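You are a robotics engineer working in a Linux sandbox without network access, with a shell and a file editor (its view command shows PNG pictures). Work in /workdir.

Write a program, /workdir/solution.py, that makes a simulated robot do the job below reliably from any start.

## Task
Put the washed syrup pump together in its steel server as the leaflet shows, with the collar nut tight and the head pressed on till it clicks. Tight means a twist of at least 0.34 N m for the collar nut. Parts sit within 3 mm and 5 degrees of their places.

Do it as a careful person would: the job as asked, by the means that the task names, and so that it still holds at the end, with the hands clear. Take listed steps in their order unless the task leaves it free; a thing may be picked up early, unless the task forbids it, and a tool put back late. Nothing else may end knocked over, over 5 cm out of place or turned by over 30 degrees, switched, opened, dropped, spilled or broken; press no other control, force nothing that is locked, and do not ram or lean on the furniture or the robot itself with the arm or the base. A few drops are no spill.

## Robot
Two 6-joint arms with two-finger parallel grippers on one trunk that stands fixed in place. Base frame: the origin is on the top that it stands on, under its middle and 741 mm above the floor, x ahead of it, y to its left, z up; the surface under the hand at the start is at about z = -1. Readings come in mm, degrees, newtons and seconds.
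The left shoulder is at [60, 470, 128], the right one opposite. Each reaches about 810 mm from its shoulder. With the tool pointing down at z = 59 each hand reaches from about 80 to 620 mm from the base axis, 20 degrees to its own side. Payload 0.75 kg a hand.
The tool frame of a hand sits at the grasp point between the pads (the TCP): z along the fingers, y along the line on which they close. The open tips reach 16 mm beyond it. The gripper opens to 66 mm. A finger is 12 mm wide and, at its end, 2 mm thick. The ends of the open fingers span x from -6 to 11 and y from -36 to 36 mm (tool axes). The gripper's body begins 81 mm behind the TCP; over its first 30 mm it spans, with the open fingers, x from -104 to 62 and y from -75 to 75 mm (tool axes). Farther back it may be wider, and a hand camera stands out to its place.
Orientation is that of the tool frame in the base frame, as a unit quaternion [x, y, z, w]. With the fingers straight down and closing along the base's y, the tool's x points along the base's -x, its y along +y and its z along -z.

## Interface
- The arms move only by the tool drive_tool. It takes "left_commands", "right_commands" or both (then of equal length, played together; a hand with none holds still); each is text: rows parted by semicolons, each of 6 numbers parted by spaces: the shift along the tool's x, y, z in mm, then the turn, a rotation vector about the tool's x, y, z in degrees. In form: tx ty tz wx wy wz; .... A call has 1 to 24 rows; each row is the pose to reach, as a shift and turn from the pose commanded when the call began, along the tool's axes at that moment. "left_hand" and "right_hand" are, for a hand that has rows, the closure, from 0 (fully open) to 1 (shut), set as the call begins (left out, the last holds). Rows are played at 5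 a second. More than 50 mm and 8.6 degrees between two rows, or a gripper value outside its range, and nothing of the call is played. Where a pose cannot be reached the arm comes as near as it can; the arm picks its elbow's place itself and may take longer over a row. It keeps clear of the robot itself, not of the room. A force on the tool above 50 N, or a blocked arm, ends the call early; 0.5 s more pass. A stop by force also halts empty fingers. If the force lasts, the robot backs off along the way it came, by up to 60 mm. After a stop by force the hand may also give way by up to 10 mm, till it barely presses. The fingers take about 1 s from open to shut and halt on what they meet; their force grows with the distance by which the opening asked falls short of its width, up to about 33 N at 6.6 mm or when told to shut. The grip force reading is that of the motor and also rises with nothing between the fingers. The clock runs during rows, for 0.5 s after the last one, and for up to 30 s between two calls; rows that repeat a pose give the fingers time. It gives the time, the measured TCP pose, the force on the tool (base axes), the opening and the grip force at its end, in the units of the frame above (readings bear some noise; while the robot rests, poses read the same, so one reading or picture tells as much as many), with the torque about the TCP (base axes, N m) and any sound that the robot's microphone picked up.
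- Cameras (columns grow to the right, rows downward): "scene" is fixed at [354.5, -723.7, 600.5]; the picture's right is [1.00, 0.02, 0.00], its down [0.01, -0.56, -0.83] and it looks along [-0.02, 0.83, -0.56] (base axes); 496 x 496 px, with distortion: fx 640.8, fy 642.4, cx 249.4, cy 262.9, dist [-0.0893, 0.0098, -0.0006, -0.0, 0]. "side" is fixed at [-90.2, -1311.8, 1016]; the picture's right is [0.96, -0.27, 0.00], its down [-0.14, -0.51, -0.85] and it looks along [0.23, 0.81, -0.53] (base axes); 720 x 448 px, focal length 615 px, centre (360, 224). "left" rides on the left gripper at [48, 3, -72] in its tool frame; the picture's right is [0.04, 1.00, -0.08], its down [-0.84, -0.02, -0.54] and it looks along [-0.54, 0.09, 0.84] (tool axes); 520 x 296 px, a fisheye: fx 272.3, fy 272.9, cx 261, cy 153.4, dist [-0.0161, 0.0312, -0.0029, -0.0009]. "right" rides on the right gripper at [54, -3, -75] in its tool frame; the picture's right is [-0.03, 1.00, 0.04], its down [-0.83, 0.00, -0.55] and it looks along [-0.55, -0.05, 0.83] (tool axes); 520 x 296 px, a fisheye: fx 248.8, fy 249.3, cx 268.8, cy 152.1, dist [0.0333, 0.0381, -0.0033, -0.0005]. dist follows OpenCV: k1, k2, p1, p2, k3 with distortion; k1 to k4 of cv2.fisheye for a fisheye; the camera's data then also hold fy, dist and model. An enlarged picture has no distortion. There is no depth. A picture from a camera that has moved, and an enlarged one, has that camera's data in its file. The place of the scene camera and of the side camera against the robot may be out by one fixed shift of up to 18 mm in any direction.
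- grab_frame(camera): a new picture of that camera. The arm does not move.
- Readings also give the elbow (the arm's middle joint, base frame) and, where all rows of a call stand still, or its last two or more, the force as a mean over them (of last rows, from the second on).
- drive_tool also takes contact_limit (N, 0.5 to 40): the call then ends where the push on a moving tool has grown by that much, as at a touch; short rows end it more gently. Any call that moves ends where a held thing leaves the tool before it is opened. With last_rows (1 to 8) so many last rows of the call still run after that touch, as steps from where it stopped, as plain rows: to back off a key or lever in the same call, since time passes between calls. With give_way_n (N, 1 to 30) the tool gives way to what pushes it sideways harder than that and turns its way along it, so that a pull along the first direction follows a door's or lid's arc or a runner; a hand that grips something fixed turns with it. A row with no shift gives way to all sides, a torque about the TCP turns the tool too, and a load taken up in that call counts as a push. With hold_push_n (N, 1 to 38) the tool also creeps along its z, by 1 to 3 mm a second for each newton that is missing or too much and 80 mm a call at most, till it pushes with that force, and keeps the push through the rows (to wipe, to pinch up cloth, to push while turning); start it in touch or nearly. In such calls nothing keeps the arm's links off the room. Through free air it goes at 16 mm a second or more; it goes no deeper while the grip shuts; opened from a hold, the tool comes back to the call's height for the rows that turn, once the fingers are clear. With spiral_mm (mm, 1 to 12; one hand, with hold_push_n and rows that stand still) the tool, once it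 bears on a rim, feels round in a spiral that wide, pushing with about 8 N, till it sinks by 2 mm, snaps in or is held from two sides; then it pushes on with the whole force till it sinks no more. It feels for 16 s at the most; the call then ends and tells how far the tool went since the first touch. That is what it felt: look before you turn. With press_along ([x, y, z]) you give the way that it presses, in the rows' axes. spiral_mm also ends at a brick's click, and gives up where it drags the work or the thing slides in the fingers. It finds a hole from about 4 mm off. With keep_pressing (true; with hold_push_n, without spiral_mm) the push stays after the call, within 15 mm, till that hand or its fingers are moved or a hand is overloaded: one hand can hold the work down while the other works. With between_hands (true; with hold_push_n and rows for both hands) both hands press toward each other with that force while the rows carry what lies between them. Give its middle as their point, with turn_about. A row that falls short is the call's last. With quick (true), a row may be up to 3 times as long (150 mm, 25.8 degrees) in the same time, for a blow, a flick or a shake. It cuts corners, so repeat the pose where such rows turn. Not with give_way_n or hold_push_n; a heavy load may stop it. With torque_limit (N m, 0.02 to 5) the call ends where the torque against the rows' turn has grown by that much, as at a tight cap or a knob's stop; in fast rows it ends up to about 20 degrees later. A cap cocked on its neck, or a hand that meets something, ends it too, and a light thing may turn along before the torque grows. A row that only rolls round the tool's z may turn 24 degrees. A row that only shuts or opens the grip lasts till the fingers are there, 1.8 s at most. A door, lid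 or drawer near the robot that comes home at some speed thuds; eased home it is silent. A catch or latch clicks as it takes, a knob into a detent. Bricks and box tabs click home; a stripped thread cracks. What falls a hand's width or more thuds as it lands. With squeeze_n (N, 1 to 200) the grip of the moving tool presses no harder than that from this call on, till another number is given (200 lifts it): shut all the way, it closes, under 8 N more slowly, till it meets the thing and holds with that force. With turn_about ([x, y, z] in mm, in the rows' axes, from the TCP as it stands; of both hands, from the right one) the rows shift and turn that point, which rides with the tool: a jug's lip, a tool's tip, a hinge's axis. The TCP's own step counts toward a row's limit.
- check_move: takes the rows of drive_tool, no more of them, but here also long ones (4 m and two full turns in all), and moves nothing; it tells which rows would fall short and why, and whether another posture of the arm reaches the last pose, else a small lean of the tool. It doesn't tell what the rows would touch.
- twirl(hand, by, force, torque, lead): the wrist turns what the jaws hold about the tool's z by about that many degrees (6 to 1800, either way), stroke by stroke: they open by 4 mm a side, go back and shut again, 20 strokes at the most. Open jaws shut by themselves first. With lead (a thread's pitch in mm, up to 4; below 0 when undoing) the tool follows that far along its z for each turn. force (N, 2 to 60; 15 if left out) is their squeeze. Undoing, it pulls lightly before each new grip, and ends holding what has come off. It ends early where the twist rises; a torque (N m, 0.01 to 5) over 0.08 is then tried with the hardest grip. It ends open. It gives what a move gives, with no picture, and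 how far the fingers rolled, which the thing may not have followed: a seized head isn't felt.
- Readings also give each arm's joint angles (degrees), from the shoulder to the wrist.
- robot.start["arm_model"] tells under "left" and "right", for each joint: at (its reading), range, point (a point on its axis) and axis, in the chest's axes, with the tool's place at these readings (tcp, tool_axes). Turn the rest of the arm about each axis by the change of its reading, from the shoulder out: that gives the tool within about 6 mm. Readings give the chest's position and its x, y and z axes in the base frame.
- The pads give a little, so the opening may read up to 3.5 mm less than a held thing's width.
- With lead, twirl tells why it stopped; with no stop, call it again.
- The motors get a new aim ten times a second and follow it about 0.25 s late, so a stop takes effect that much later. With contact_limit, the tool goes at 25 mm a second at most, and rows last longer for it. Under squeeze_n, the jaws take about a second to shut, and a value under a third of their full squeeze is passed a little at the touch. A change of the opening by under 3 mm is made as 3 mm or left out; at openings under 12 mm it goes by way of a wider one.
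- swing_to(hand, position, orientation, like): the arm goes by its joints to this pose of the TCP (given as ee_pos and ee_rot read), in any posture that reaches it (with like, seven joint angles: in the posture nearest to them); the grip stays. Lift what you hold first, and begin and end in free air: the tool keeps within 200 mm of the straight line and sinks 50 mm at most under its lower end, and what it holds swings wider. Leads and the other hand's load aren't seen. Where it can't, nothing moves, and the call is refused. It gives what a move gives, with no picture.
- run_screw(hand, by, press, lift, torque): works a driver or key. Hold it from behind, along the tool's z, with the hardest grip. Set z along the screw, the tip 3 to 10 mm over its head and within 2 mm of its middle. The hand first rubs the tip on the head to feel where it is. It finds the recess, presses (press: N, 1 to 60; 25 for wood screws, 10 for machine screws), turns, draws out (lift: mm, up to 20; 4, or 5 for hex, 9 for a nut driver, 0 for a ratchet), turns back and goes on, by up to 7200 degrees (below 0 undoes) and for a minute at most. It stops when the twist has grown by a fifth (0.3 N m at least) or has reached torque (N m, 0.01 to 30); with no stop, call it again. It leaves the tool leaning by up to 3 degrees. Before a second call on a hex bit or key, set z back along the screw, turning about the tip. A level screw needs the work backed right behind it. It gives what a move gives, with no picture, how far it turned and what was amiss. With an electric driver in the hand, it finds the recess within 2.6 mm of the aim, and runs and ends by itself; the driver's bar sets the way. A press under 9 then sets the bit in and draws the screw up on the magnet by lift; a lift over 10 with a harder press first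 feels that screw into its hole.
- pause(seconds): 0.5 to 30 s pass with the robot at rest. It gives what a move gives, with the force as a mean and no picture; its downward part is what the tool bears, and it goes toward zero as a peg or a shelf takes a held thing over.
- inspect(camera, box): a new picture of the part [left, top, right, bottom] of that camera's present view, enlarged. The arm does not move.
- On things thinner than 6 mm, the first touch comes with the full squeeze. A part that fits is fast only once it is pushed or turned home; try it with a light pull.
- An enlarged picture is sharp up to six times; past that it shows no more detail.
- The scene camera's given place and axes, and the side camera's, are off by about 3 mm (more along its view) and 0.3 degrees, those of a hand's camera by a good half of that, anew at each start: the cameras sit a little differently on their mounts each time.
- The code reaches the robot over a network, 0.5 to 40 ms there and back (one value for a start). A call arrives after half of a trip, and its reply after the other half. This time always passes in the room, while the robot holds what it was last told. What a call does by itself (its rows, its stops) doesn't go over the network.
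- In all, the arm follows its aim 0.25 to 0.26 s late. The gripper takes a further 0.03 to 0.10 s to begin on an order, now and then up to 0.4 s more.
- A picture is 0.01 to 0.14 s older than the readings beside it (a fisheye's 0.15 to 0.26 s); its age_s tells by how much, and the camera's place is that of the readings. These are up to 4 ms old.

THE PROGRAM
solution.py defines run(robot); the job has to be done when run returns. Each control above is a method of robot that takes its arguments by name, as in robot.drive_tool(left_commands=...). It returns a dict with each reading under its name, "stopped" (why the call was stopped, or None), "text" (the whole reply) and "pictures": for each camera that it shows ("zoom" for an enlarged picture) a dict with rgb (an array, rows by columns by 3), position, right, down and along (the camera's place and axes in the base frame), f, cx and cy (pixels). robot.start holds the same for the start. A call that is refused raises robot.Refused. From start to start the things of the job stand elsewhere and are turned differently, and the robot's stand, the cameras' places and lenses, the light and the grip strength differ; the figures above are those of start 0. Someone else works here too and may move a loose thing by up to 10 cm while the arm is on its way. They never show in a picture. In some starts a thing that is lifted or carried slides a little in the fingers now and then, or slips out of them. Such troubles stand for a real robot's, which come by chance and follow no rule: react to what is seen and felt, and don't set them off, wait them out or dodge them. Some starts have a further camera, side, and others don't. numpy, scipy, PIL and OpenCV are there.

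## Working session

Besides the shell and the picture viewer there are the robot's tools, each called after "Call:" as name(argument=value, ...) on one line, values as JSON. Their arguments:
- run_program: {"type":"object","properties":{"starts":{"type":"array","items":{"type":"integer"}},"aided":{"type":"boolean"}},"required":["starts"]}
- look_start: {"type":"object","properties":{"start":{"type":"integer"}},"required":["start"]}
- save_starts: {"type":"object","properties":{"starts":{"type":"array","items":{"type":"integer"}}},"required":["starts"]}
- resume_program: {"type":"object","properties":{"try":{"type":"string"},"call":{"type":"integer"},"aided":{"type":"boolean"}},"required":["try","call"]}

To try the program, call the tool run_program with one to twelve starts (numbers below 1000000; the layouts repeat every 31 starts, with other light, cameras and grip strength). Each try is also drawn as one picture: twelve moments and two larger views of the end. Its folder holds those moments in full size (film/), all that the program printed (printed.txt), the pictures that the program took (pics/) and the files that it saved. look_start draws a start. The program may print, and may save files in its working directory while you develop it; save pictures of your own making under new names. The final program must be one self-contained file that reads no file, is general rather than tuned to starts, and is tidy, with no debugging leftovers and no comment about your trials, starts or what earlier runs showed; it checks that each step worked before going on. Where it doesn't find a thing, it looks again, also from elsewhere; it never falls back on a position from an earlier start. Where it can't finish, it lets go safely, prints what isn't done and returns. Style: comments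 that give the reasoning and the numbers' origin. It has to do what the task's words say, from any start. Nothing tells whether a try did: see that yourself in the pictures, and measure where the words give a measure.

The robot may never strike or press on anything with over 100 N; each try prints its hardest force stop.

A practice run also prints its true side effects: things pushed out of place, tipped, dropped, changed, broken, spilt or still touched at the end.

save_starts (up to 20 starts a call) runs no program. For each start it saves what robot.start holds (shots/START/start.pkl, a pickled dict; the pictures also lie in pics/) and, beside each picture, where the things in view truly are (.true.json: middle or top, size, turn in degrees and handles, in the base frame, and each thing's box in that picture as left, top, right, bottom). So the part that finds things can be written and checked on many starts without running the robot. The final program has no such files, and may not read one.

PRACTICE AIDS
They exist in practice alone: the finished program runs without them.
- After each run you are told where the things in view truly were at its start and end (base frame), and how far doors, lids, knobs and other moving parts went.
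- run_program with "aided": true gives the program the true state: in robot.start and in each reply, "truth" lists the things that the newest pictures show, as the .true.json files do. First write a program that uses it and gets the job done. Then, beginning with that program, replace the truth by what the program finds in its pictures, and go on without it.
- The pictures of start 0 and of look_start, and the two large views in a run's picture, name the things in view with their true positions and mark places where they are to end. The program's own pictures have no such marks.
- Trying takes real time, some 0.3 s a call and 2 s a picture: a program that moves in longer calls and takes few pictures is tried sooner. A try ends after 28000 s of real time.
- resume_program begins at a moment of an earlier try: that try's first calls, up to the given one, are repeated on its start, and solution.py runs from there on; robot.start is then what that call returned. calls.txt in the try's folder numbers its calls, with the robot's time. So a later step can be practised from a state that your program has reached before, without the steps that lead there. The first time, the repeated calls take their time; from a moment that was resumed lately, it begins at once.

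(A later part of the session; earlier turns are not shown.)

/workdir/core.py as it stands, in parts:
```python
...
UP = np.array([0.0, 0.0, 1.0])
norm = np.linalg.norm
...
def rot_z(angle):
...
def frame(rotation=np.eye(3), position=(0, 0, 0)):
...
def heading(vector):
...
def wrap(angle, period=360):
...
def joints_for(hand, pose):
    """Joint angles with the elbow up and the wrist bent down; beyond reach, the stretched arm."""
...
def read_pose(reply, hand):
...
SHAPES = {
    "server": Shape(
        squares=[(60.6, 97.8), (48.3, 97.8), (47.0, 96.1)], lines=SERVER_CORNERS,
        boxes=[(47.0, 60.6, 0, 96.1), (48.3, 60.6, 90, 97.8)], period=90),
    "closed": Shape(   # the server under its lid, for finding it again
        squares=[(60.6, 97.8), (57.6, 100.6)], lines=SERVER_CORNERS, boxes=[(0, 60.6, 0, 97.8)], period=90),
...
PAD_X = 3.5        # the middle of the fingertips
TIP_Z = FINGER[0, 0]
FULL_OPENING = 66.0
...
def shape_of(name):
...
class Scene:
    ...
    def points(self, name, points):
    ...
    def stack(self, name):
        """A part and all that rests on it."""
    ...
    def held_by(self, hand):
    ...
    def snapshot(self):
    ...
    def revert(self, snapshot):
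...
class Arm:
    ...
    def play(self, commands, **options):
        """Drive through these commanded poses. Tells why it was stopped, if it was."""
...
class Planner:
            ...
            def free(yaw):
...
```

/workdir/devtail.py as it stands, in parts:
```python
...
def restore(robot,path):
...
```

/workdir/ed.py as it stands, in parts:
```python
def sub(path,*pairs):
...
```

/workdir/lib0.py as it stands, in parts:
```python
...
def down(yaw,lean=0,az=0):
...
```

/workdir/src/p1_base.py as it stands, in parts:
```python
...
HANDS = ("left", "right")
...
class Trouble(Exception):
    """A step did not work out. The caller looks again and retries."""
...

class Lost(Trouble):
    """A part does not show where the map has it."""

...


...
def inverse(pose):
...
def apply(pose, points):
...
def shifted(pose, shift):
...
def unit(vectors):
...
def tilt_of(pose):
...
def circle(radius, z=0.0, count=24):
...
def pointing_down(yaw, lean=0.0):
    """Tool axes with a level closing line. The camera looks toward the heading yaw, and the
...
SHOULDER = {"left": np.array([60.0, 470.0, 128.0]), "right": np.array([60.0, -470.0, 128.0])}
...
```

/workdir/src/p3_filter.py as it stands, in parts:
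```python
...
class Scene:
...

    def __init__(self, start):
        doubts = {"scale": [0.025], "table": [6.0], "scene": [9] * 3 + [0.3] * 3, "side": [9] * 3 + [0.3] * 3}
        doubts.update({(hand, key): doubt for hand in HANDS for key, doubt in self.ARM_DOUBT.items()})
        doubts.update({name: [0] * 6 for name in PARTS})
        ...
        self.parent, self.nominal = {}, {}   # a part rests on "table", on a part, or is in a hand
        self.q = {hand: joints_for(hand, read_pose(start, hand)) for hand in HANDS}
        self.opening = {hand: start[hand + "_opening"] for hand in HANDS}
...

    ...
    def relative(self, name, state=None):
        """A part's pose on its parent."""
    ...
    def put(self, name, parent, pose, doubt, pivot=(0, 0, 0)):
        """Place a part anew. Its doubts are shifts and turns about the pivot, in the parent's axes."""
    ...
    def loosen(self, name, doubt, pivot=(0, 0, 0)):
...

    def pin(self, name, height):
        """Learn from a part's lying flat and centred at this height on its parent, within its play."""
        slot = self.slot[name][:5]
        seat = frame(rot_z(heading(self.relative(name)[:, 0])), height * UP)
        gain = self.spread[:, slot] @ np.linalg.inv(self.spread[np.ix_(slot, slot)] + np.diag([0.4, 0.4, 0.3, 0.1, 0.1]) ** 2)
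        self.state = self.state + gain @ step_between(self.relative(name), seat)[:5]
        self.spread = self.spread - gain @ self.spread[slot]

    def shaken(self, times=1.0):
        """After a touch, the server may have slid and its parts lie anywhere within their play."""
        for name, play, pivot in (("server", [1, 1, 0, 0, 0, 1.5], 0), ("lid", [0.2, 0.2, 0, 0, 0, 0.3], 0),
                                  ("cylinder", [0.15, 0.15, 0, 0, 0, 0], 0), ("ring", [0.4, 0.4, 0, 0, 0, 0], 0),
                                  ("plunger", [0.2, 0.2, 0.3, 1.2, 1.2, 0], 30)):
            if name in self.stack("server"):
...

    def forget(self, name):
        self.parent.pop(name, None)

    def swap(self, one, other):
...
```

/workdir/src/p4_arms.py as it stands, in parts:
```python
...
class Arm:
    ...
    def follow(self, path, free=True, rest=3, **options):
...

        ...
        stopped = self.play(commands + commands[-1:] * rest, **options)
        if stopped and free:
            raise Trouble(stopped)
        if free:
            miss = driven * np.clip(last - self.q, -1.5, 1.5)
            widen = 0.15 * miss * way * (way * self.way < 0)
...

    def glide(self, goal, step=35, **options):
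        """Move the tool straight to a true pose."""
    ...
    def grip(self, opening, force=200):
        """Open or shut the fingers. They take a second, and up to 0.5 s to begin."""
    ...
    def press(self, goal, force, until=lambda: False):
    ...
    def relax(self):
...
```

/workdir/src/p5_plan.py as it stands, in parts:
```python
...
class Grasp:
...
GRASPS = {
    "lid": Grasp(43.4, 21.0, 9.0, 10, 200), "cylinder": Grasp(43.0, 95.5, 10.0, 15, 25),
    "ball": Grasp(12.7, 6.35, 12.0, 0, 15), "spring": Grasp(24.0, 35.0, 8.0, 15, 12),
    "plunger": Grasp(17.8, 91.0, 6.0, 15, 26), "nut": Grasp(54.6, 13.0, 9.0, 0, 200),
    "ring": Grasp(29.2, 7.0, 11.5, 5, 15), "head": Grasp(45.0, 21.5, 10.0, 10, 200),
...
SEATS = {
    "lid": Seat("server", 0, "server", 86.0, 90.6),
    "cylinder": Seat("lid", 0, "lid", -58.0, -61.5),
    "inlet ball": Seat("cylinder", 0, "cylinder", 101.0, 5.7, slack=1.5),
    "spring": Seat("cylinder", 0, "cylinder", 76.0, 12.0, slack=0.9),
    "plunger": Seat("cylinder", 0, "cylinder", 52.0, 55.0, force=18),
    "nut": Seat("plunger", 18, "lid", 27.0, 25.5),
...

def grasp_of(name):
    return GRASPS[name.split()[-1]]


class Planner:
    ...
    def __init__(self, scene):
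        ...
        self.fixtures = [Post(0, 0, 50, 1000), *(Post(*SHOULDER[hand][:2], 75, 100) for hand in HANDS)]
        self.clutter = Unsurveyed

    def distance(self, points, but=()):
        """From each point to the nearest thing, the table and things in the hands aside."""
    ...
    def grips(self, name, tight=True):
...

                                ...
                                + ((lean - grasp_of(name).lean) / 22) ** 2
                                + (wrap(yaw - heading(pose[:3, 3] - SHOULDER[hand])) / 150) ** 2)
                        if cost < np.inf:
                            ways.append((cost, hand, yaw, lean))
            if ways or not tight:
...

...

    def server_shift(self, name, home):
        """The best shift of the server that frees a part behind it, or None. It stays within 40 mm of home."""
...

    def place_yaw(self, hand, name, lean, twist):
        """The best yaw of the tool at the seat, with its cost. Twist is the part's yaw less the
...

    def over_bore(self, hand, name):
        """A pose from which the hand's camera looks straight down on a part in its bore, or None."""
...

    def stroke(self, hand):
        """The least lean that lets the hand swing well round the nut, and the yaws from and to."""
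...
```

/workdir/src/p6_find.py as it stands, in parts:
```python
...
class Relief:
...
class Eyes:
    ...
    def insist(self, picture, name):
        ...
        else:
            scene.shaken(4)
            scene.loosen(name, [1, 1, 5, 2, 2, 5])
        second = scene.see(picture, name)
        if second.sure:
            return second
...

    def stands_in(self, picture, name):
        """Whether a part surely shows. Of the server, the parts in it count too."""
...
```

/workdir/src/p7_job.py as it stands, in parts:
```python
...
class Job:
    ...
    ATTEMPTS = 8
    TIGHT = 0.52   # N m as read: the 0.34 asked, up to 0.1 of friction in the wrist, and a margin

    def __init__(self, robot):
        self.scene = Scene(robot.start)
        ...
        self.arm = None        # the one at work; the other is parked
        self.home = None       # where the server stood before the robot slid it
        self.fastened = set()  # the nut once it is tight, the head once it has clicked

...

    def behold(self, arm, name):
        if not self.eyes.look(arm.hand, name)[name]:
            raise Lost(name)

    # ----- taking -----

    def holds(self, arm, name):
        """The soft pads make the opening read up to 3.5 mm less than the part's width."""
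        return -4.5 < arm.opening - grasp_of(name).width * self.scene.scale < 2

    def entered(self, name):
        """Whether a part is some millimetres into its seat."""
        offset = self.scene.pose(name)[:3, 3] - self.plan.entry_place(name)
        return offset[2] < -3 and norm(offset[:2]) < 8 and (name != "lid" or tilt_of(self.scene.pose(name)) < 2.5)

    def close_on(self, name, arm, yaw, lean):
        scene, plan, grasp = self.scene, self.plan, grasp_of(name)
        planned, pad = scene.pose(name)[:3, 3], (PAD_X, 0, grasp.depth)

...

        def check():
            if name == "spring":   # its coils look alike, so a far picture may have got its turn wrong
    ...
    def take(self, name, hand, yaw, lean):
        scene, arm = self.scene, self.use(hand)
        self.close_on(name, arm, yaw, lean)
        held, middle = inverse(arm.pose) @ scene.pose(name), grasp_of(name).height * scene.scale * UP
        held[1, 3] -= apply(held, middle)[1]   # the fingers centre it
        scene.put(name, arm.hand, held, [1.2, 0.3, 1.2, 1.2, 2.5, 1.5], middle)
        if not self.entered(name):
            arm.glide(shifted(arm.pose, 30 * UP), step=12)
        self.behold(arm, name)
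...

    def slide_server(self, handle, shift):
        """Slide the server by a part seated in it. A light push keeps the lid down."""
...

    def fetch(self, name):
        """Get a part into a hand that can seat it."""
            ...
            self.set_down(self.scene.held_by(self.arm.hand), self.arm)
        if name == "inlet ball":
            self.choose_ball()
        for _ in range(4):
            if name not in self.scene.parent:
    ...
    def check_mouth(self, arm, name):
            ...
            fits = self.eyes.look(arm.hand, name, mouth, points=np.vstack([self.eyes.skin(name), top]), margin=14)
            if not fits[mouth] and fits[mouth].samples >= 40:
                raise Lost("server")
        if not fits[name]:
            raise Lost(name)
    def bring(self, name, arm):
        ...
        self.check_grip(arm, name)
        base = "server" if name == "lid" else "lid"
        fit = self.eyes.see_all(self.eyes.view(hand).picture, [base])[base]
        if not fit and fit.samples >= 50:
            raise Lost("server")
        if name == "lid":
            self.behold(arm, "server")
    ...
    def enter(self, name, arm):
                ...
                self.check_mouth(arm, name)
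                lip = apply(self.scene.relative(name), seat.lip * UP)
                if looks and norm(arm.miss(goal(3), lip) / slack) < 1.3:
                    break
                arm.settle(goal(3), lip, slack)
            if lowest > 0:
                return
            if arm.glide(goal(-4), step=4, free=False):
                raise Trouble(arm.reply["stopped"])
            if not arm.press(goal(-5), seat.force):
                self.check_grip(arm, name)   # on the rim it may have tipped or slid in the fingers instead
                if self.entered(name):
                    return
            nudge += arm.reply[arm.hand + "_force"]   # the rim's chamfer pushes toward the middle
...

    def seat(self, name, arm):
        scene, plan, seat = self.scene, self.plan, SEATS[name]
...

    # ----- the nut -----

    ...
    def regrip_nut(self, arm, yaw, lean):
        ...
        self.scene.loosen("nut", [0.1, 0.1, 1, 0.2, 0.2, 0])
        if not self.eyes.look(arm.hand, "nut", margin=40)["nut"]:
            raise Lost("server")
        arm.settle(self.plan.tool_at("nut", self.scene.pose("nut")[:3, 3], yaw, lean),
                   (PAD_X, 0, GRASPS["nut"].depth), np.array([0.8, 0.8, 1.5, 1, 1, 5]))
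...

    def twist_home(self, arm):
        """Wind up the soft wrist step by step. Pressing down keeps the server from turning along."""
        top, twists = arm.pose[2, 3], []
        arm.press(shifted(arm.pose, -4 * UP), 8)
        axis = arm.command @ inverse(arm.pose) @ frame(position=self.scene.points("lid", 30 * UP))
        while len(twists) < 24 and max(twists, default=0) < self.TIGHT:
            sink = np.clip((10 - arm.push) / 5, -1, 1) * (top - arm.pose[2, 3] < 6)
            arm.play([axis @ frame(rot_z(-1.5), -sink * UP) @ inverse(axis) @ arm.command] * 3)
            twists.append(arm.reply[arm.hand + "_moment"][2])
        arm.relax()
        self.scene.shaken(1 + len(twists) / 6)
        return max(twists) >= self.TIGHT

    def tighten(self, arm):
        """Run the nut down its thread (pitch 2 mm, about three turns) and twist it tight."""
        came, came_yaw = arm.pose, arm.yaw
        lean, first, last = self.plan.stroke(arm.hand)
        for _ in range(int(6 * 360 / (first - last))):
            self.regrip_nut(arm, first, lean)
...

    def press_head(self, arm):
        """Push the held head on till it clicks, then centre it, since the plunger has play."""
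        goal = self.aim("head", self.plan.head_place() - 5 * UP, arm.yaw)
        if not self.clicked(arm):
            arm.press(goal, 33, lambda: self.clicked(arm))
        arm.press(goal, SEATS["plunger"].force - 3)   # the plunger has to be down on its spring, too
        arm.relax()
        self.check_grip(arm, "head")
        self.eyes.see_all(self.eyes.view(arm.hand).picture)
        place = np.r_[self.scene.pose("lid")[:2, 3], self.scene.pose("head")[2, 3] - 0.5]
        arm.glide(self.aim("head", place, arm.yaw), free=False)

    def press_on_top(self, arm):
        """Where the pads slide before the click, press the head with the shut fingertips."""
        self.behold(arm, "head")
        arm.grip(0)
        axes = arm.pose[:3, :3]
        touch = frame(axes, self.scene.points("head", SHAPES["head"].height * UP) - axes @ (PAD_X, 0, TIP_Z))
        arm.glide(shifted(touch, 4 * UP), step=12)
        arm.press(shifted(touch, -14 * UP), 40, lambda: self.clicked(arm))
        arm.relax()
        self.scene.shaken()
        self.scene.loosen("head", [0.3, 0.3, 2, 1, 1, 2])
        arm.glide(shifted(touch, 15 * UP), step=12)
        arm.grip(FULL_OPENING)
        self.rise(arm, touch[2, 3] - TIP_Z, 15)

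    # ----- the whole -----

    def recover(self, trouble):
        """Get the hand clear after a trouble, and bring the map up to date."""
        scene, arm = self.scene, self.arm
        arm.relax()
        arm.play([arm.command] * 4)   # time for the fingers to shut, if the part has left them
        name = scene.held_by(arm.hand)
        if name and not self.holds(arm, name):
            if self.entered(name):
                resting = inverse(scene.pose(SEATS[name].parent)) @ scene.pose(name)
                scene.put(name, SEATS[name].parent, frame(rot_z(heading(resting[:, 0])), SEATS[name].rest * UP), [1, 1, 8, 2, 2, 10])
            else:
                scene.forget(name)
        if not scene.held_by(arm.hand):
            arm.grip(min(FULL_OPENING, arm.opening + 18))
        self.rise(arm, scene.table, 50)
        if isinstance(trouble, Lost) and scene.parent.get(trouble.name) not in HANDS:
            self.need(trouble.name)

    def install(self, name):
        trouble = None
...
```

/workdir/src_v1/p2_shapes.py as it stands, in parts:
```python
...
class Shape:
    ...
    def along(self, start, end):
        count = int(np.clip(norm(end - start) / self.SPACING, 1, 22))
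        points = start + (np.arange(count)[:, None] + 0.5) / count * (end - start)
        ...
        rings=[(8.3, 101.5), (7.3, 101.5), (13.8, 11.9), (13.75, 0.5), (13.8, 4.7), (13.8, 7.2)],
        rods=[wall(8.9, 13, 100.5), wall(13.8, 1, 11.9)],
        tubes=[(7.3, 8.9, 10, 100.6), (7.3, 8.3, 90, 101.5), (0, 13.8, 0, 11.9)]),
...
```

```bash
cd /workdir && cat > t33.py <<'E'
exec(open('/workdir/t30.py').read())
import re
for run in sys.argv[1:]:
    txt=open(f'/workdir/runs/{run}/dev.txt').read()
    ends=[int(x) for x in re.findall(r'#(\d+) twist_home M',txt)]
    starts=[max(int(x) for x in re.findall(r'#(\d+) press',txt) if int(x)<e) for e in ends]
    rows={};free=[]
    for i,(n,kw,r) in enumerate(load(run)):
        if n=='drive_tool' and 'refused' not in r:
            h='left' if 'left_commands' in kw else 'right'
            y={t['name']:t['yaw'] for t in r.get('truth',[])}
            rows[i]=(r[h+'_moment'][2],r[h+'_force'][2],y.get('server lid',0),y.get('collar nut',0),r[h+'_grasp_force'])
            if 'torque_limit' in kw and not r['stopped']: free.append(r[h+'_moment'][2])
    print(run,'free',free)
    for a,b in zip(starts,ends):
        print('  M',' '.join(f'{rows[i][0]*100:.0f}' for i in range(a,b)),'| F',round(np.mean([rows[i][1] for i in range(a+1,b)]),1),'grip',rows[a][4],'lid',wrap(rows[b][2]-rows[a][2]),'nut',wrap(rows[b][3]-rows[a][3]),'rel',wrap(rows[b][3]-rows[b][2]))
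E
python3 t33.py 030_start31 030_start36 031_start34 031_start47 032_start38 032_start44 032_start50 032_start47 032_start33 032_start35
```

```text
030_start31 free [0.06, 0.05, 0.07, 0.04, 0.08, 0.09, 0.05, 0.03, 0.07, 0.04, 0.04, 0.02, 0.03, 0.08, 0.06]
030_start36 free [0.04, 0.05, 0.08, 0.03, 0.02, 0.03, 0.02, 0.03, 0.02, 0.07, 0.04, 0.05, 0.06, 0.08, 0.06, 0.07, 0.02, 0.02, 0.06]
031_start34 free [0.0, 0.02, 0.04, 0.06, 0.03, 0.01, 0.03, 0.06, -0.01, 0.04, 0.05, 0.06, 0.02, 0.03, 0.03]
  M 15 42 56 | F 2.7 grip 33.0 lid 0.0 nut 0.0 rel 171.0
031_start47 free [0.03, 0.02, 0.02, 0.0, -0.01, 0.03, 0.03, 0.02, 0.04, 0.02, 0.03, 0.0, -0.02, 0.07, 0.11]
  M -3 26 36 38 33 61 | F 5.7 grip 32.7 lid -4.0 nut -4.0 rel 119.0
032_start38 free [0.08, 0.08, 0.06, 0.12, 0.1, 0.05, 0.09, 0.03, 0.04, 0.06, 0.04, 0.01, 0.07, 0.07, 0.06, 0.11, 0.09, 0.1, 0.1, 0.12]
  M 5 12 3 20 43 40 53 | F 11.2 grip 32.4 lid -1.0 nut -2.0 rel 10.0
032_start44 free [0.11, 0.08, 0.14, 0.08, 0.1, 0.09, 0.11, 0.11, 0.11, 0.06, 0.11, 0.1, 0.13, 0.1, 0.09, 0.06, 0.07, 0.09, 0.14, 0.1, 0.11, 0.12, 0.09, 0.09]
  M -3 20 30 44 49 60 | F 13.8 grip 33.2 lid -1.0 nut -3.0 rel -125.0
032_start50 free [0.03, 0.06, 0.06, 0.05, 0.12, 0.06, 0.06, 0.06, 0.04, 0.08, 0.02, 0.06, 0.09, 0.07, 0.05, 0.07, 0.02, 0.07, 0.22, 0.28]
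  M -10 17 36 34 33 35 25 36 30 25 35 32 36 42 33 36 42 33 33 38 38 50 37 42 46 | F 6.5 grip 33.1 lid -23.0 nut -26.0 rel -63.0
  M 0 26 33 31 38 47 32 44 34 37 35 34 41 51 34 43 34 40 40 38 40 31 45 33 35 | F 8.4 grip 32.7 lid -30.0 nut -31.0 rel -64.0
  M 10 18 30 30 30 32 34 31 42 35 43 39 40 31 39 47 40 37 31 37 49 48 47 38 47 | F 7.6 grip 32.7 lid -33.0 nut -33.0 rel -64.0
  M -4 28 24 24 30 41 47 32 37 32 49 45 29 42 39 37 32 48 42 41 40 43 42 36 41 | F 7.9 grip 33.3 lid -31.0 nut -32.0 rel -65.0
  M 8 12 46 29 38 29 39 39 30 40 29 31 33 46 31 40 32 36 20 31 36 35 32 47 35 | F 7.0 grip 32.9 lid -31.0 nut -34.0 rel -69.0
  M -7 18 20 38 45 46 40 42 46 44 36 42 40 42 44 42 34 43 33 49 39 40 37 41 46 | F 9.8 grip 32.4 lid -28.0 nut -30.0 rel -71.0
  M 9 31 33 37 42 36 37 37 35 39 39 45 55 | F 9.6 grip 32.6 lid -10.0 nut -11.0 rel -74.0
032_start47 free [0.02, 0.06, 0.02, 0.0, 0.05, 0.02, 0.01, 0.05, 0.04, -0.01, 0.05, 0.02, 0.03, 0.19, 0.17]
  M -5 24 44 48 55 | F 1.8 grip 32.9 lid -3.0 nut -3.0 rel 124.0
032_start33 free [0.02, 0.06, 0.07, 0.04, 0.05, 0.04, 0.06, 0.02, 0.04, 0.05, 0.06, 0.04, 0.04, 0.1, 0.08, 0.06, 0.07, 0.07, 0.05, 0.06, 0.08]
  M 9 30 44 49 54 | F 11.8 grip 32.5 lid -1.0 nut -4.0 rel -55.0
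032_start35 free [0.07, 0.05, 0.03, 0.05, 0.1, 0.08, 0.04, 0.05, 0.08, 0.07, 0.07, 0.09, 0.07, 0.1, 0.04, 0.06, 0.07, 0.06]
  M 9 34 43 51 56 | F 11.8 grip 32.9 lid -1.0 nut -4.0 rel 155.0
```

```bash
cd /workdir && cat > t34.py <<'E'
exec(open('/workdir/t30.py').read())
import re
for run in sys.argv[1:]:
    txt=open(f'/workdir/runs/{run}/dev.txt').read()
    a=[int(x) for x in re.findall(r'#(\d+) check_mouth plunger',txt)][-1];b=int(re.findall(r'#(\d+) seat plunger',txt)[0])
    out=[]
    for i,(n,kw,r) in enumerate(load(run)):
        if i>b-4: break
        if n=='drive_tool' and i>a:
            h='left' if 'left_commands' in kw else 'right'
            y={t['name']:t['foot_top_z'][0] for t in r.get('truth',[])}
            out.append((int(y.get('pump plunger',0)-y.get('pump cylinder',0)),r[h+'_force'][2]))
    z=sorted({o[0] for o in out},reverse=True)
    print(run,len(out),' '.join(f"{k}:{max(o[1] for o in out if o[0]==k):.0f}" for k in z))
    job=restore(None,run+'/ck_plunger.pkl')
    print('   bias',*[a.bias[0] for a in job.arms.values()])
E
python3 t34.py 030_start31 030_start36 031_start34 032_start38 032_start44 032_start50 032_start47 032_start33 032_start35 032_start37
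```

```text
030_start31 43 97:12 96:9 95:14 94:14 92:15 91:14 89:16 88:13 86:16 85:16 84:16 82:15 80:15 79:16 77:16 75:16 74:15 73:16 71:16 69:15 67:15 66:15 64:15 63:15 62:15 61:15 58:15 57:15 56:15 55:21
   bias [ 0.85 -0.15  0.17 -0.29 -0.25  0.69] [ 0.1  -0.26  0.05 -0.23  0.11 -0.03]
030_start36 26 95:9 92:13 90:14 89:13 88:13 86:13 84:11 82:13 81:14 79:14 77:13 75:14 72:13 70:13 68:13 65:13 62:13 59:14 58:14 56:13 54:25
   bias [ 0.36 -0.22 -0.08 -0.12  0.09  0.33] [-0.13 -0.04 -0.11 -0.11 -0.03 -0.26]
031_start34 44 97:10 95:14 94:12 91:13 88:10 85:12 80:13 78:13 75:13 71:13 68:12 63:14 62:13 60:13 58:12 55:19
   bias [ 0.1  -0.12 -0.65 -0.27  0.4   0.  ] [-0.11 -0.14 -0.11  0.34  0.1  -0.15]
032_start38 41 98:3 97:7 96:8 95:9 90:11 85:10 80:11 73:10 71:10 67:12 66:8 63:11 60:10 57:7 55:21
   bias [ 0.05 -1.01  1.16 -0.02 -0.64  0.05] [-0.74 -0.07 -0.02  0.53 -0.1  -0.73]
032_start44 55 103:1 102:-0 101:2 99:-4 95:2 94:6 87:8 81:6 78:6 75:6 70:6 62:6 57:6 54:20
   bias [-0.13 -0.19 -0.54  0.08  0.45 -0.26] [-0.44  0.13 -0.35  0.29  0.05 -0.21]
032_start50 32 96:-3 94:4 93:11 92:2 89:13 85:13 82:13 80:14 79:11 75:12 72:14 70:13 66:12 64:13 63:13 60:13 56:13 54:13 53:22
   bias [-0.02 -0.3  -0.27 -0.13  0.15  0.02] [-0.24  0.01 -0.74  0.11  0.5  -0.03]
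032_start47 33 95:5 94:5 88:6 83:4 77:7 73:6 68:6 65:5 61:6 58:5 54:22
   bias [ 0.   -0.53  0.09 -0.05 -0.08 -0.  ] [-0.   -0.17  0.02 -0.04 -0.07  0.21]
032_start33 26 92:3 90:13 89:14 88:14 87:14 85:12 82:14 81:14 78:15 76:14 74:15 72:14 71:14 69:14 67:15 66:15 62:14 61:14 59:15 58:14 55:14 54:14 52:15
   bias [-0.2  -0.1   0.09  0.09 -0.41 -0.2 ] [-0.   -0.26 -0.01  0.06 -0.18 -0.18]
032_start35 18 93:7 91:10 88:10 84:8 83:10 79:10 74:10 70:8 67:9 64:10 61:10 57:10 54:9 53:18
   bias [ 0.14 -0.16 -0.35 -0.06  0.15  0.01] [-0.37 -0.28  0.37  0.44 -0.36 -0.32]
032_start37 14 95:20
   bias [ 0.46 -0.04  0.06 -0.33 -0.04  0.4 ] [ 0.09 -0.21 -0.02 -0.21 -0.02  0.02]
```

```bash
cd /workdir && cp -r src src_v2 && cat ed.py && python3 - <<'E'
from ed import *
# ---- shapes: denser stem
sub('src/p2_shapes.py',"rods=[wall(8.9, 13, 100.5), wall(13.8, 1, 11.9)],","rods=[wall(8.9, 13, 57), wall(8.9, 57, 100.5), wall(13.8, 1, 11.9)],")
sub('src/p2_shapes.py',"count = int(np.clip(norm(end - start) / self.SPACING, 1, 22))","count = int(np.clip(norm(end - start) / self.SPACING, 1, 22))")
# ---- filter: seated parts are pinned
swap('src/p3_filter.py',"    def pin(self, name, height):","    def forget(self, name):",'''    def pin(self, name, height):
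        """From now on a part counts as lying square at this height on its parent, within its play."""
        yaw = heading(self.relative(name)[:, 0])
        self.pinned[name] = frame(rot_z(yaw - wrap(yaw, 90)), height * UP)
        self.shaken()

    def shaken(self, times=1.0):
        """After a touch, the server may have slid and its parts lie anywhere within their play."""
        self.loosen("server", times * np.array([1, 1, 0, 0, 0, 1.5]))
        for name, seat in self.pinned.items():
            self.put(name, self.parent[name], seat, self.PLAY[name], 30 * UP)

    def forget(self, name):''')
sub('src/p3_filter.py',"""is new

    def __init__(self, start):""","""is new
    # Play of the seated parts: shifts, and turns about a point 30 mm up, where the plunger is guided.
    PLAY = {"lid": [0.8, 0.8, 0, 0, 0, 0.5], "cylinder": [0.25, 0.25, 0.1, 0, 0, 0], "nut": [0.3, 0.3, 0.3, 0, 0, 0],
            "plunger": [0.3, 0.3, 0.6, 1.3, 1.3, 0], "ring": [0.5, 0.5, 0, 0, 0, 0]}

    def __init__(self, start):""",
"""        self.q = {hand: joints_for(hand, read_pose(start""","""        self.pinned = {}
        self.q = {hand: joints_for(hand, read_pose(start""")
sub('src/p6_find.py',"""            scene.shaken(4)
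            scene.loosen(name, [1, 1, 5, 2, 2, 5])
""","""            scene.loosen(name, [1, 1, 5, 2, 2, 5])
            scene.shaken(4)
""")
E
grep -n "def swap" -A12 ed.py; sed -n '/def pin/,/def swap/p' src/p3_filter.py
```

```text
def sub(path,*pairs):
    path='/workdir/'+path;s=open(path).read()
    for a,b in zip(pairs[::2],pairs[1::2]):
        assert s.count(a)==1,(s.count(a),a[:70]);s=s.replace(a,b)
    open(path,'w').write(s)
def swap(path,first,last,new):
    """replace from the start of `first` up to (not including) `last`"""
    path='/workdir/'+path;s=open(path).read();assert s.count(first)==1,(s.count(first),first)
    i=s.index(first);j=s.index(last,i+len(first)) if last else len(s);open(path,'w').write(s[:i]+new+s[j:])
6:def swap(path,first,last,new):
7-    """replace from the start of `first` up to (not including) `last`"""
8-    path='/workdir/'+path;s=open(path).read();assert s.count(first)==1,(s.count(first),first)
9-    i=s.index(first);j=s.index(last,i+len(first)) if last else len(s);open(path,'w').write(s[:i]+new+s[j:])
    def pin(self, name, height):
        """From now on a part counts as lying square at this height on its parent, within its play."""
        yaw = heading(self.relative(name)[:, 0])
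        self.pinned[name] = frame(rot_z(yaw - wrap(yaw, 90)), height * UP)
        self.shaken()

    def shaken(self, times=1.0):
        """After a touch, the server may have slid and its parts lie anywhere within their play."""
        self.loosen("server", times * np.array([1, 1, 0, 0, 0, 1.5]))
        for name, seat in self.pinned.items():
            self.put(name, self.parent[name], seat, self.PLAY[name], 30 * UP)

    def forget(self, name):    def forget(self, name):
        self.parent.pop(name, None)

    def swap(self, one, other):
```

```bash
cd /workdir && python3 - <<'E'
from ed import *
sub('src/p3_filter.py',"    def forget(self, name):    def forget(self, name):","    def forget(self, name):")
E
grep -n " ser:[0-9]*/[12][0-9][0-9]" runs/032_start32/dev.txt runs/032_start50/dev.txt | head; grep "confirm.*server" runs/032_start32/dev.txt | head -3
```

```text
runs/032_start32/dev.txt:26:  #81 l ser:82/252/3.2 lid:79/237/0.8 plu:64/59/1.5
runs/032_start32/dev.txt:30:  #86 l lid:74/227/0.7 ser:70/115/2.2 plu:66/79/1.4
runs/032_start32/dev.txt:31:  #87 l ser:91/146/3.3 lid:81/101/0.5 nut:94/48/3.3
runs/032_start50/dev.txt:27:  #72 r lid:84/231/1.7 ser:72/112/1.8 rin:88/67/0.3
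runs/032_start50/dev.txt:28:  #73 r lid:84/153/0.8 ser:98/139/1.4 rin:90/121/1.7
  #7 confirm scene server 1 score 0.70 err 10 share 0.95 n 311 sur 1.1 True
```

```bash
cd /workdir && python3 mont.py 3 480 runs/032_start32/v0007.jpg runs/032_start32/v0087.jpg runs/032_start50/v0073.jpg
```

```text
(no output)
```

View /workdir/m.png

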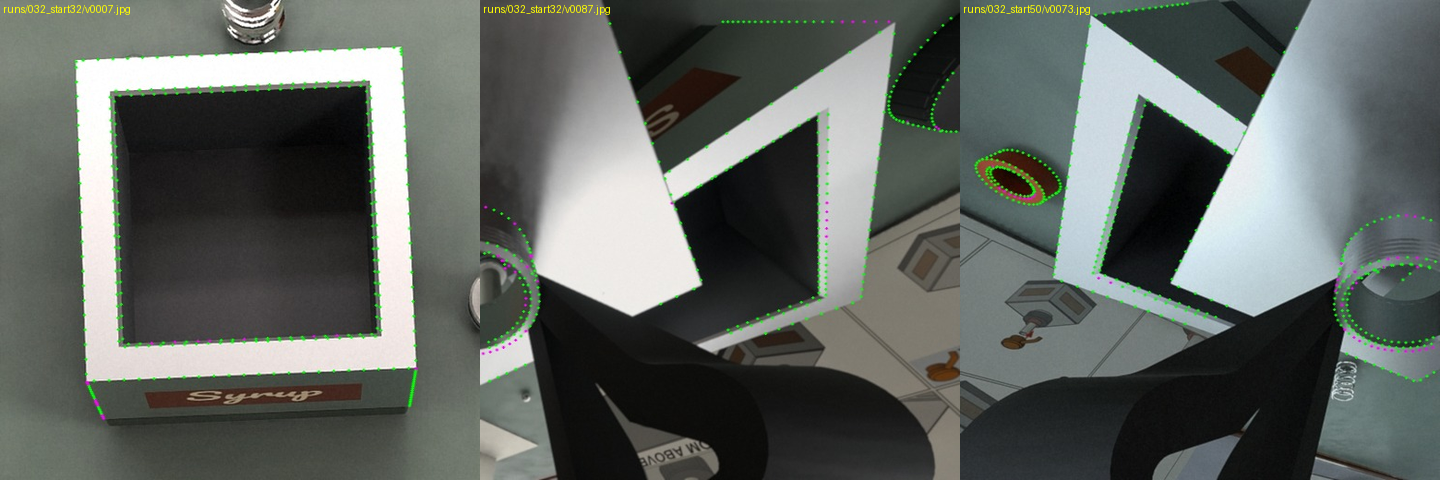

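```bash
cd /workdir && python3 - <<'E'
from ed import *
# ---------------- arms
sub('src/p4_arms.py',"""        if stopped and free:
            raise Trouble(stopped)
        if free:
            miss = driven""","""        # In free air, friction makes the readings show up to 15 N and 0.3 N m.
        felt = max(norm(self.reply[self.hand + "_force"]) / 15, norm(self.reply[self.hand + "_moment"]) / 0.35)
        if free and (stopped or felt > 1.5):
            raise Bump(f"the {self.hand} hand met something")
        if free and felt < 1:
            miss = driven""")
sub('src/p1_base.py','''class Lost(Trouble):''','''class Bump(Trouble):
    """A hand met something where the map has free air."""


class Lost(Trouble):''')
# ---------------- planner
sub('src/p5_plan.py','''    "lid": Grasp(43.4, 21.0, 9.0, 10, 200),''','''    "server": Grasp(13.6, 84.0, 6.0, 10, 200),   # by a wall
    "lid": Grasp(43.4, 21.0, 9.0, 10, 200),''',
'Grasp(17.8, 91.0, 6.0, 15, 26)','Grasp(17.8, 91.0, 6.0, 15, 200)',
'"server", 86.0, 90.6)','"server", 86.0, 90.7)','-58.0, -61.5)','-58.5, -62.2)','52.0, 55.0, force=18)','51.0, 54.4)',
'''        self.clutter = Unsurveyed
''','''        self.clutter = Unsurveyed
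        self.failed = []   # grips that went wrong: (name, hand, yaw)
''',
'''                                + (wrap(yaw - heading(pose[:3, 3] - SHOULDER[hand])) / 150) ** 2)
''','''                                + (wrap(yaw - heading(pose[:3, 3] - SHOULDER[hand])) / 150) ** 2
                                + sum(2 for *who, was in self.failed if who == [name, hand] and abs(yaw - was) < 20))
''')
swap('src/p5_plan.py',"    def server_shift(self, name, home):","    def place_yaw(",'''    def rehearse(self, names, shift):
        """How hard each of these parts will be to take at its turn, with the server shifted so."""
        scene, before, costs = self.scene, self.scene.snapshot(), []
        scene.nominal["server"] = shifted(scene.nominal["server"], shift)
        for name, seat in SEATS.items():
            if name in names:
                costs.append(self.grip_cost(name))
            scene.put(name, seat.parent, frame(position=seat.rest * UP), [0] * 6)
        scene.revert(before)
        return np.array(costs)

    def wall_grip(self, shift):
        """The best way to drag the empty server: cost, hand, yaw, lean and the middle of the wall to hold.

        The leading wall is best, since the server then trails straight behind it.
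        """
        pose, ways = self.scene.pose("server"), []
        for hand, side, flip, lean in itertools.product(HANDS, range(0, 360, 90), (90, -90), self.LEANS):
            middle, yaw = rot_z(side) @ (53.8, 0, 0), heading(pose[:, 0]) + side + flip
            place = self.scene.points("server", middle)
            cost = sum(self.pick_cost(hand, "server", place + way, yaw, lean) for way in (0, shift))
            ways.append((cost + (lean / 25) ** 2 - 0.5 * unit(place - pose[:3, 3]) @ unit(shift), hand, yaw, lean, middle))
        return min(ways, key=lambda way: way[0])

    def server_shift(self):
        """How to shift the empty server if it shuts a part in, or None."""
        scene, place = self.scene, self.scene.pose("server")[:3, 3]
        near = [name for name in scene.parent if norm(scene.pose(name)[:3, 3] - place) < 260]
        now = self.rehearse(near, 0)
        if now.max(initial=0) < 10 or np.all(self.rehearse(near, 1000 * UP)[now == 10] == 10):
            return None
        skin = np.vstack([scene.points("server", SHAPES["server"].skin) + z * UP for z in (5, 20)])
        least, shifts = min(12, self.distance(skin, ["server"]).min() - 1), [(now.sum(), None)]
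        for shift in np.vstack([circle(radius, 0, 12) for radius in (30, 60, 90)]):
            if all(self.distance(skin + share * shift, ["server"]).min() > least for share in np.linspace(0.1, 1, 10)):
                # From 520 mm on, the nearer hand has to lean to reach the pump.
                far = max(0, min(norm((place + shift - SHOULDER[hand])[:2]) for hand in HANDS) - 520)
                cost = self.wall_grip(shift)[0] / 4 + (far / 50) ** 2 + norm(shift) / 150
                if cost < 10:
                    shifts.append((cost + self.rehearse(near, shift).sum(), shift))
        return min(shifts, key=lambda pair: pair[0])[1]

''')
swap('src/p5_plan.py',"    def over_bore(self, hand, name):","    def stroke(",'''    def viewpoint(self, hand, point, overhead):
        """A pose from which the hand's camera sees a point, aslant or from straight above; or None."""
        poses = []
        distances, leans = ((120, 150), (-12, -20)) if overhead else ((170, 200), (0, 12))
        for distance, lean, swing in itertools.product(distances, leans, range(-165, 166, 15)):
            axes = pointing_down(heading(point - SHOULDER[hand]) + swing, lean)
            eye = frame(axes) @ self.scene.mount[hand]
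            pose = frame(axes, point + distance * (UP if overhead else -eye[:3, 2]) - eye[:3, 3])
            cost = self.strain(hand, [pose]) + abs(swing) / 150 + distance / 100
            if cost < np.inf and self.room(hand, pose, FULL_OPENING) > 12:
                poses.append((cost, pose))
        return min(poses, key=lambda pair: pair[0], default=(0, None))[1]

''')
# ---------------- eyes
sub('src/p6_find.py','''    def stands_in(self, picture, name):''','''    def server_stays(self, fits):
        """Whether these fits leave the server where the map has it. All the parts in it have a say."""
        fits = [fits[name] for name in self.scene.stack("server") if name in fits and name in PLAIN_PARTS]
        samples = sum(fit.samples for fit in fits)
        return samples < 60 or sum(fit.share * fit.samples for fit in fits) > 0.42 * samples

    def stands_in(self, picture, name):''')
E
python3 - <<'E'
import sys;sys.path.insert(0,'/workdir')
from ed import *
P='src/p7_job.py'
sub(P,'''        self.home = None       # where the server stood before the robot slid it
''','',
'''    TIGHT = 0.52   # N m as read: the 0.34 asked, up to 0.1 of friction in the wrist, and a margin
''','''    TIGHT = 0.52      # N m as read: the 0.34 asked, up to 0.1 of friction in the wrist, and a margin
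    NUT_HOME = 19.2   # the tight nut's height on the lid
''')
swap(P,"    def behold(self, arm, name):","    # ----- taking -----",'''    def behold(self, arm, name):
        if not self.eyes.look(arm.hand, name)[name]:
            raise Lost(name)

    def check_server(self, fits):
        if not self.eyes.server_stays(fits):
            raise Lost("server")

    def overview(self, arm):
        """Go to where the whole server shows, and fit it with all that is in it."""
        top = self.eyes.skin(*self.scene.stack("server"))[:, 2].max() - self.scene.table
        pose = self.plan.viewpoint(arm.hand, self.scene.points("server", (top + 98) / 2 * UP), overhead=False)
        if pose is not None:
            arm.grip(FULL_OPENING)
            self.travel(arm, pose)
        self.check_server(self.eyes.look(arm.hand, *(name for name in self.scene.stack("server") if name in PLAIN_PARTS)))

''')
swap(P,"    def close_on(self, name, arm, yaw, lean):","        def check():",'''    def close_on(self, name, arm, yaw, lean, at=(0, 0, 0)):
        """Shut the fingers on a part, over this point of its foot."""
        scene, plan, grasp = self.scene, self.plan, grasp_of(name)
        planned, pad = scene.pose(name)[:3, 3], (PAD_X, 0, grasp.depth)

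        def goal(back=0.0):
            pose = plan.tool_at(name, scene.points(name, at), yaw, lean)
            return shifted(pose, -back * pose[:3, 2])

''')
sub(P,'''        self.close_on(name, arm, yaw, lean)
        held, middle''','''        try:
            self.close_on(name, arm, yaw, lean)
        except Bump:
            self.plan.failed.append((name, hand, yaw))
            raise
        held, middle''')
swap(P,"    def slide_server(self, handle, shift):","    def fetch(self, name):",'''    def drag_server(self):
        """If the server shuts a part in, drag it aside while it is empty. Pushed higher up, it would tip."""
        scene, shift = self.scene, self.plan.server_shift()
        if shift is None:
            return
        _, hand, *way = self.plan.wall_grip(shift)
        arm = self.use(hand)
        self.close_on("server", arm, *way)
        start = arm.pose
        arm.glide(shifted(start, shift), step=4, free=False)
        arm.press(shifted(arm.pose, -10 * UP), 5)
        arm.relax()
        scene.nominal["server"] = shifted(scene.nominal["server"], (arm.pose - start)[:3, 3] * (1, 1, 0))
        scene.shaken(4)
        arm.grip(self.plan.opening_for("server"))
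        self.rise(arm, scene.table + SHAPES["server"].height)
        self.overview(arm)

    def make_room(self, name):
        """Free a part that is hemmed in, by putting its neighbour elsewhere."""
        blocker = self.plan.blocker(name)
        way = blocker and self.plan.relay(blocker)
        if way:
            self.take(blocker, *way)
            self.set_down(blocker, self.arm)

''')
sub(P,'''        if name == "inlet ball":
            self.choose_ball()
''','''        if name in ("lid", "inlet ball") and self.scene.parent.get(name) not in HANDS:
            self.choose_ball()
        if self.scene.stack("server") == ["server"] and not self.scene.held_by(self.arm.hand):
            self.drag_server()
''')
sub(P,'''            if not fits[mouth] and fits[mouth].samples >= 40:
                raise Lost("server")
''','''            self.check_server(fits)
''','''        base = "server" if name == "lid" else "lid"
        fit = self.eyes.see_all(self.eyes.view(hand).picture, [base])[base]
        if not fit and fit.samples >= 50:
            raise Lost("server")
''','''        self.eyes.see_all(self.eyes.view(hand).picture, ["server" if name == "lid" else "lid"])
''','''                lip = apply(self.scene.relative(name), seat.lip * UP)
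                if looks and norm(arm.miss(goal(3), lip) / slack) < 1.3:
                    break
''','''                lip = apply(self.scene.relative(name), seat.lip * UP)
                miss = arm.miss(goal(3), lip)
                if norm(miss) > 12:
                    raise Trouble(f"the {name} has shifted")
                if looks and norm(miss / slack) < 1.3:
                    break
''','''            if not arm.press(goal(-5), seat.force):
                self.check_grip(arm, name)   # on the rim it may have tipped or slid in the fingers instead
                if self.entered(name):
''','''            if not arm.press(goal(-5), seat.force) or name == "plunger":   # its seal drags from 4.7 mm on
                self.eyes.doubt_grip(name)   # on the rim it may have tipped or slid in the fingers instead
                self.check_mouth(arm, name)
                if self.entered(name):
''')
swap(P,"    def seat(self, name, arm):","    # ----- the nut -----",'''    def left_in_seat(self, name):
        """Put a part on the map where it stays when let go: the plunger and the head stick, the others drop."""
        scene, seat = self.scene, SEATS[name]
        held = inverse(scene.pose(seat.parent)) @ scene.pose(name)
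        height = held[2, 3] / scene.scale
        height = max(seat.rest, height) if name in STICKING else min(seat.rest, height + 1)
        scene.put(name, seat.parent, frame(rot_z(heading(held[:, 0])), height * UP), [0.5, 0.5, 2, 1.2, 1.2, 2])
        scene.shaken()

    def press_plunger(self, arm):
        """Its seal drags with up to 28 N all the way down; the spring then stops it short."""
        goal = self.aim("plunger", self.plan.release_place("plunger"), arm.yaw)
        arm.press(shifted(goal, 6 * UP), 36)
        arm.press(goal, np.clip(arm.push + 9, 18, 38))
        arm.relax()
        self.eyes.doubt_grip("plunger")
        self.eyes.look(arm.hand, "plunger")

    def seat(self, name, arm):
        arm.heard.clear()
        if not self.entered(name):
            self.enter(name, arm)
        if name == "head":
            self.press_head(arm)
        elif name == "plunger":
            self.press_plunger(arm)
        elif arm.press(self.aim(name, self.plan.release_place(name), arm.yaw), SEATS[name].force):
            arm.relax()
        elif name == "lid":   # it is pushed past its seat, so something has to be felt there
            raise Lost("server")
        if not self.holds(arm, name):
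            raise Trouble(f"the {name} slipped out")
        self.left_in_seat(name)
        # The fingertips are inside the bore when they let the first ball go.
        arm.grip(20 if name == "inlet ball" else self.plan.opening_for(name))
        if name == "nut":
            self.tighten(arm)
        self.rise(arm, self.eyes.skin(*self.scene.stack("server"))[:, 2].max())

    def measure(self, name, arm):
        """See where a plain part has come to rest in the server, from a better place if need be."""
        self.eyes.see_all(self.eyes.view(arm.hand).picture)
        if name == "nut" or not self.eyes.look(arm.hand, name)[name].sure:   # the nut may have turned the server
            if name in STICKING:
                self.scene.loosen(name, [0, 0, 15, 0, 0, 0])
            self.overview(arm)
            self.behold(arm, name)

    def check_seat(self, name, arm):
        if name in PLAIN_PARTS:
            self.measure(name, arm)
            if name in STICKING and self.stands_proud(name):
                self.press_on_top(name, arm)
                self.measure(name, arm)
            if name != "head" and self.seated(name):
                self.scene.pin(name, self.NUT_HOME if name == "nut" else SEATS[name].rest)
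            return
        pose = self.plan.viewpoint(arm.hand, self.plan.entry_place(name), overhead=True)
        if pose is not None:
            arm.grip(FULL_OPENING)
            self.travel(arm, pose)
            self.scene.loosen(name, [1, 1, 0, 0, 0, 90])
            fits = self.eyes.look(arm.hand, name, SEATS[name].mouth)
            self.check_server(fits)
            if not fits[name] and not self.find(name):
                # It was let go over a dark bore and lies nowhere else, so it is in.
                self.scene.put(name, SEATS[name].parent, frame(position=SEATS[name].rest * UP), [1, 1, 1, 0, 0, 0])

    def stands_proud(self, name):
        """Whether a part in the server is not all the way down. One that is shows within 1.5 mm."""
        if name == "head":
            return name not in self.fastened or self.scene.pose(name)[2, 3] > self.plan.head_place()[2] + 2.3
        return self.scene.relative(name)[2, 3] > SEATS[name].rest + 2.3

    def seated(self, name):
        """Whether a part sits in its place. The head shows the plunger's play most, so it decides on that."""
        scene = self.scene
        if scene.parent.get(name) != SEATS[name].parent or name == "nut" and name not in self.fastened:
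            return False
        if name in FAINT_PARTS:
            return True
        pose = scene.pose(name)
        if name == "head":
            askew = wrap(heading(pose[:, 0]) - heading(scene.pose("server")[:, 0]), 90)
            true = norm((pose[:3, 3] - self.plan.head_place())[:2]) < 2 and np.hypot(tilt_of(pose), askew) < 3
        else:
            true = norm(scene.relative(name)[:2, 3]) < 3 and tilt_of(pose) < (2.5 if name == "lid" else 5)
        return true and not self.stands_proud(name)

''')
sub(P,'''        if not self.eyes.look(arm.hand, "nut", margin=40)["nut"]:
            raise Lost("server")
''','''        self.check_server(self.eyes.look(arm.hand, "nut", margin=40))
''')
swap(P,"    def twist_home(self, arm):","    def tighten(self, arm):",'''    def twist_home(self, arm):
        """Wind up the soft wrist step by step, till three readings in a row make it tight.

        Pressing down keeps the server from turning along, so the push grows while the twist does not.
        """
        top, twists = arm.pose[2, 3], [0, 0, 0]
        arm.press(shifted(arm.pose, -4 * UP), 10)
        axis = arm.command @ inverse(arm.pose) @ frame(position=self.scene.points("lid", 30 * UP))
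        while len(twists) < 28 and np.mean(twists[-3:]) < self.TIGHT:
            push, by = np.clip(1.5 * len(twists), 13, 26), -1.5 * (twists[-1] < self.TIGHT + 0.02)
            sink = np.clip((push - arm.push) / 4, -1, 2) * (top - arm.pose[2, 3] < 5)
            arm.play([axis @ frame(rot_z(by), -sink * UP) @ inverse(axis) @ arm.command] * 3)
            twists.append(arm.reply[arm.hand + "_moment"][2])
        arm.relax()
        self.scene.loosen("server", [1, 1, 0, 0, 0, len(twists) / 1.5])
        return np.mean(twists[-3:]) >= self.TIGHT

''')
swap(P,"    def press_head(self, arm):","    # ----- the whole -----",'''    def press_head(self, arm):
        """Push the held head on till it clicks, then centre it, since the plunger has play."""
        goal = self.aim("head", self.plan.head_place() - 5 * UP, arm.yaw)
        if not self.clicked(arm):
            arm.press(goal, 33, lambda: self.clicked(arm))
            arm.relax()
        self.check_grip(arm, "head")
        self.eyes.see_all(self.eyes.view(arm.hand).picture)
        if self.clicked(arm):
            place = np.r_[self.plan.head_place()[:2], self.scene.pose("head")[2, 3] - 0.5]
            arm.glide(self.aim("head", place, arm.yaw), free=False)

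    def press_on_top(self, name, arm):
        """Where the pads slide before a part is home, press it with the fingertips.

        They stand 13 mm apart, so that they bear on the hollow plunger's rim.
        """
        scene, outward = self.scene, heading(self.scene.pose(name)[:3, 3] - SHOULDER[arm.hand])

        def touch(lean, above):
            axes = pointing_down(outward, lean)
            return frame(axes, scene.points(name, (shape_of(name).height + above) * UP) - axes @ (PAD_X, 0, TIP_Z))

        lean = min(self.plan.LEANS, key=lambda lean: self.plan.strain(arm.hand, [touch(lean, 25)]) + lean / 20)
        arm.grip(13)
        self.travel(arm, touch(lean, 25))
        self.behold(arm, name)
        arm.glide(touch(lean, 6), step=10)
        arm.settle(touch(lean, 4), (PAD_X, 0, TIP_Z), np.array([1, 1, 2, 3, 3, 5.0]))
        way, awaited = scene.relative(name)[2, 3] - SEATS[name].rest, name == "head" and not self.clicked(arm)
        arm.press(touch(lean, -way - 8), 38, lambda: awaited and self.clicked(arm))
        arm.relax()
        if name == "head":
            self.clicked(arm)
        scene.put(name, SEATS[name].parent, shifted(scene.relative(name), -way * UP), [0.5, 0.5, 3, 1.2, 1.2, 2])
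        scene.shaken()
        self.rise(arm, touch(lean, 0)[2, 3])
        arm.grip(FULL_OPENING)

''')
swap(P,"        name = scene.held_by(arm.hand)\n        if name and not self.holds(arm, name):","    def install(self, name):",'''        name = scene.held_by(arm.hand)
        if name and self.entered(name) and (name in STICKING or not self.holds(arm, name)):
            self.left_in_seat(name)   # a pull on what sticks would lift the pump out
        elif name and not self.holds(arm, name):
            scene.forget(name)
        if not scene.held_by(arm.hand):
            arm.grip(min(FULL_OPENING, arm.opening + 18 * (not isinstance(trouble, Bump))))
        self.rise(arm, scene.table, 50)
        if isinstance(trouble, Bump):
            self.need("server")
        elif isinstance(trouble, Lost) and scene.parent.get(trouble.name) not in HANDS:
            self.need(trouble.name)

''')
sub('src/p5_plan.py','''

def grasp_of(name):''','''STICKING = ("plunger", "head")


def grasp_of(name):''')
E
sed -n '/^SEATS/,/^class Planner/p' /workdir/src/p5_plan.py
```

```text
SEATS = {
    "lid": Seat("server", 0, "server", 86.0, 90.7),
    "cylinder": Seat("lid", 0, "lid", -58.5, -62.2),
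    "inlet ball": Seat("cylinder", 0, "cylinder", 101.0, 5.7, slack=1.5),
    "spring": Seat("cylinder", 0, "cylinder", 76.0, 12.0, slack=0.9),
    "plunger": Seat("cylinder", 0, "cylinder", 51.0, 54.4),
    "nut": Seat("plunger", 18, "lid", 27.0, 25.5),
    "ring": Seat("plunger", 0, "nut", 27.0, 22.4),
    "outlet ball": Seat("plunger", 0, "plunger", 104.0, 87.6, slack=0.9),
    "head": Seat("plunger", 0, "plunger", 83.0, 88.0, force=12),
}
STICKING = ("plunger", "head")


def grasp_of(name):
    return GRASPS[name.split()[-1]]


class Planner:
```

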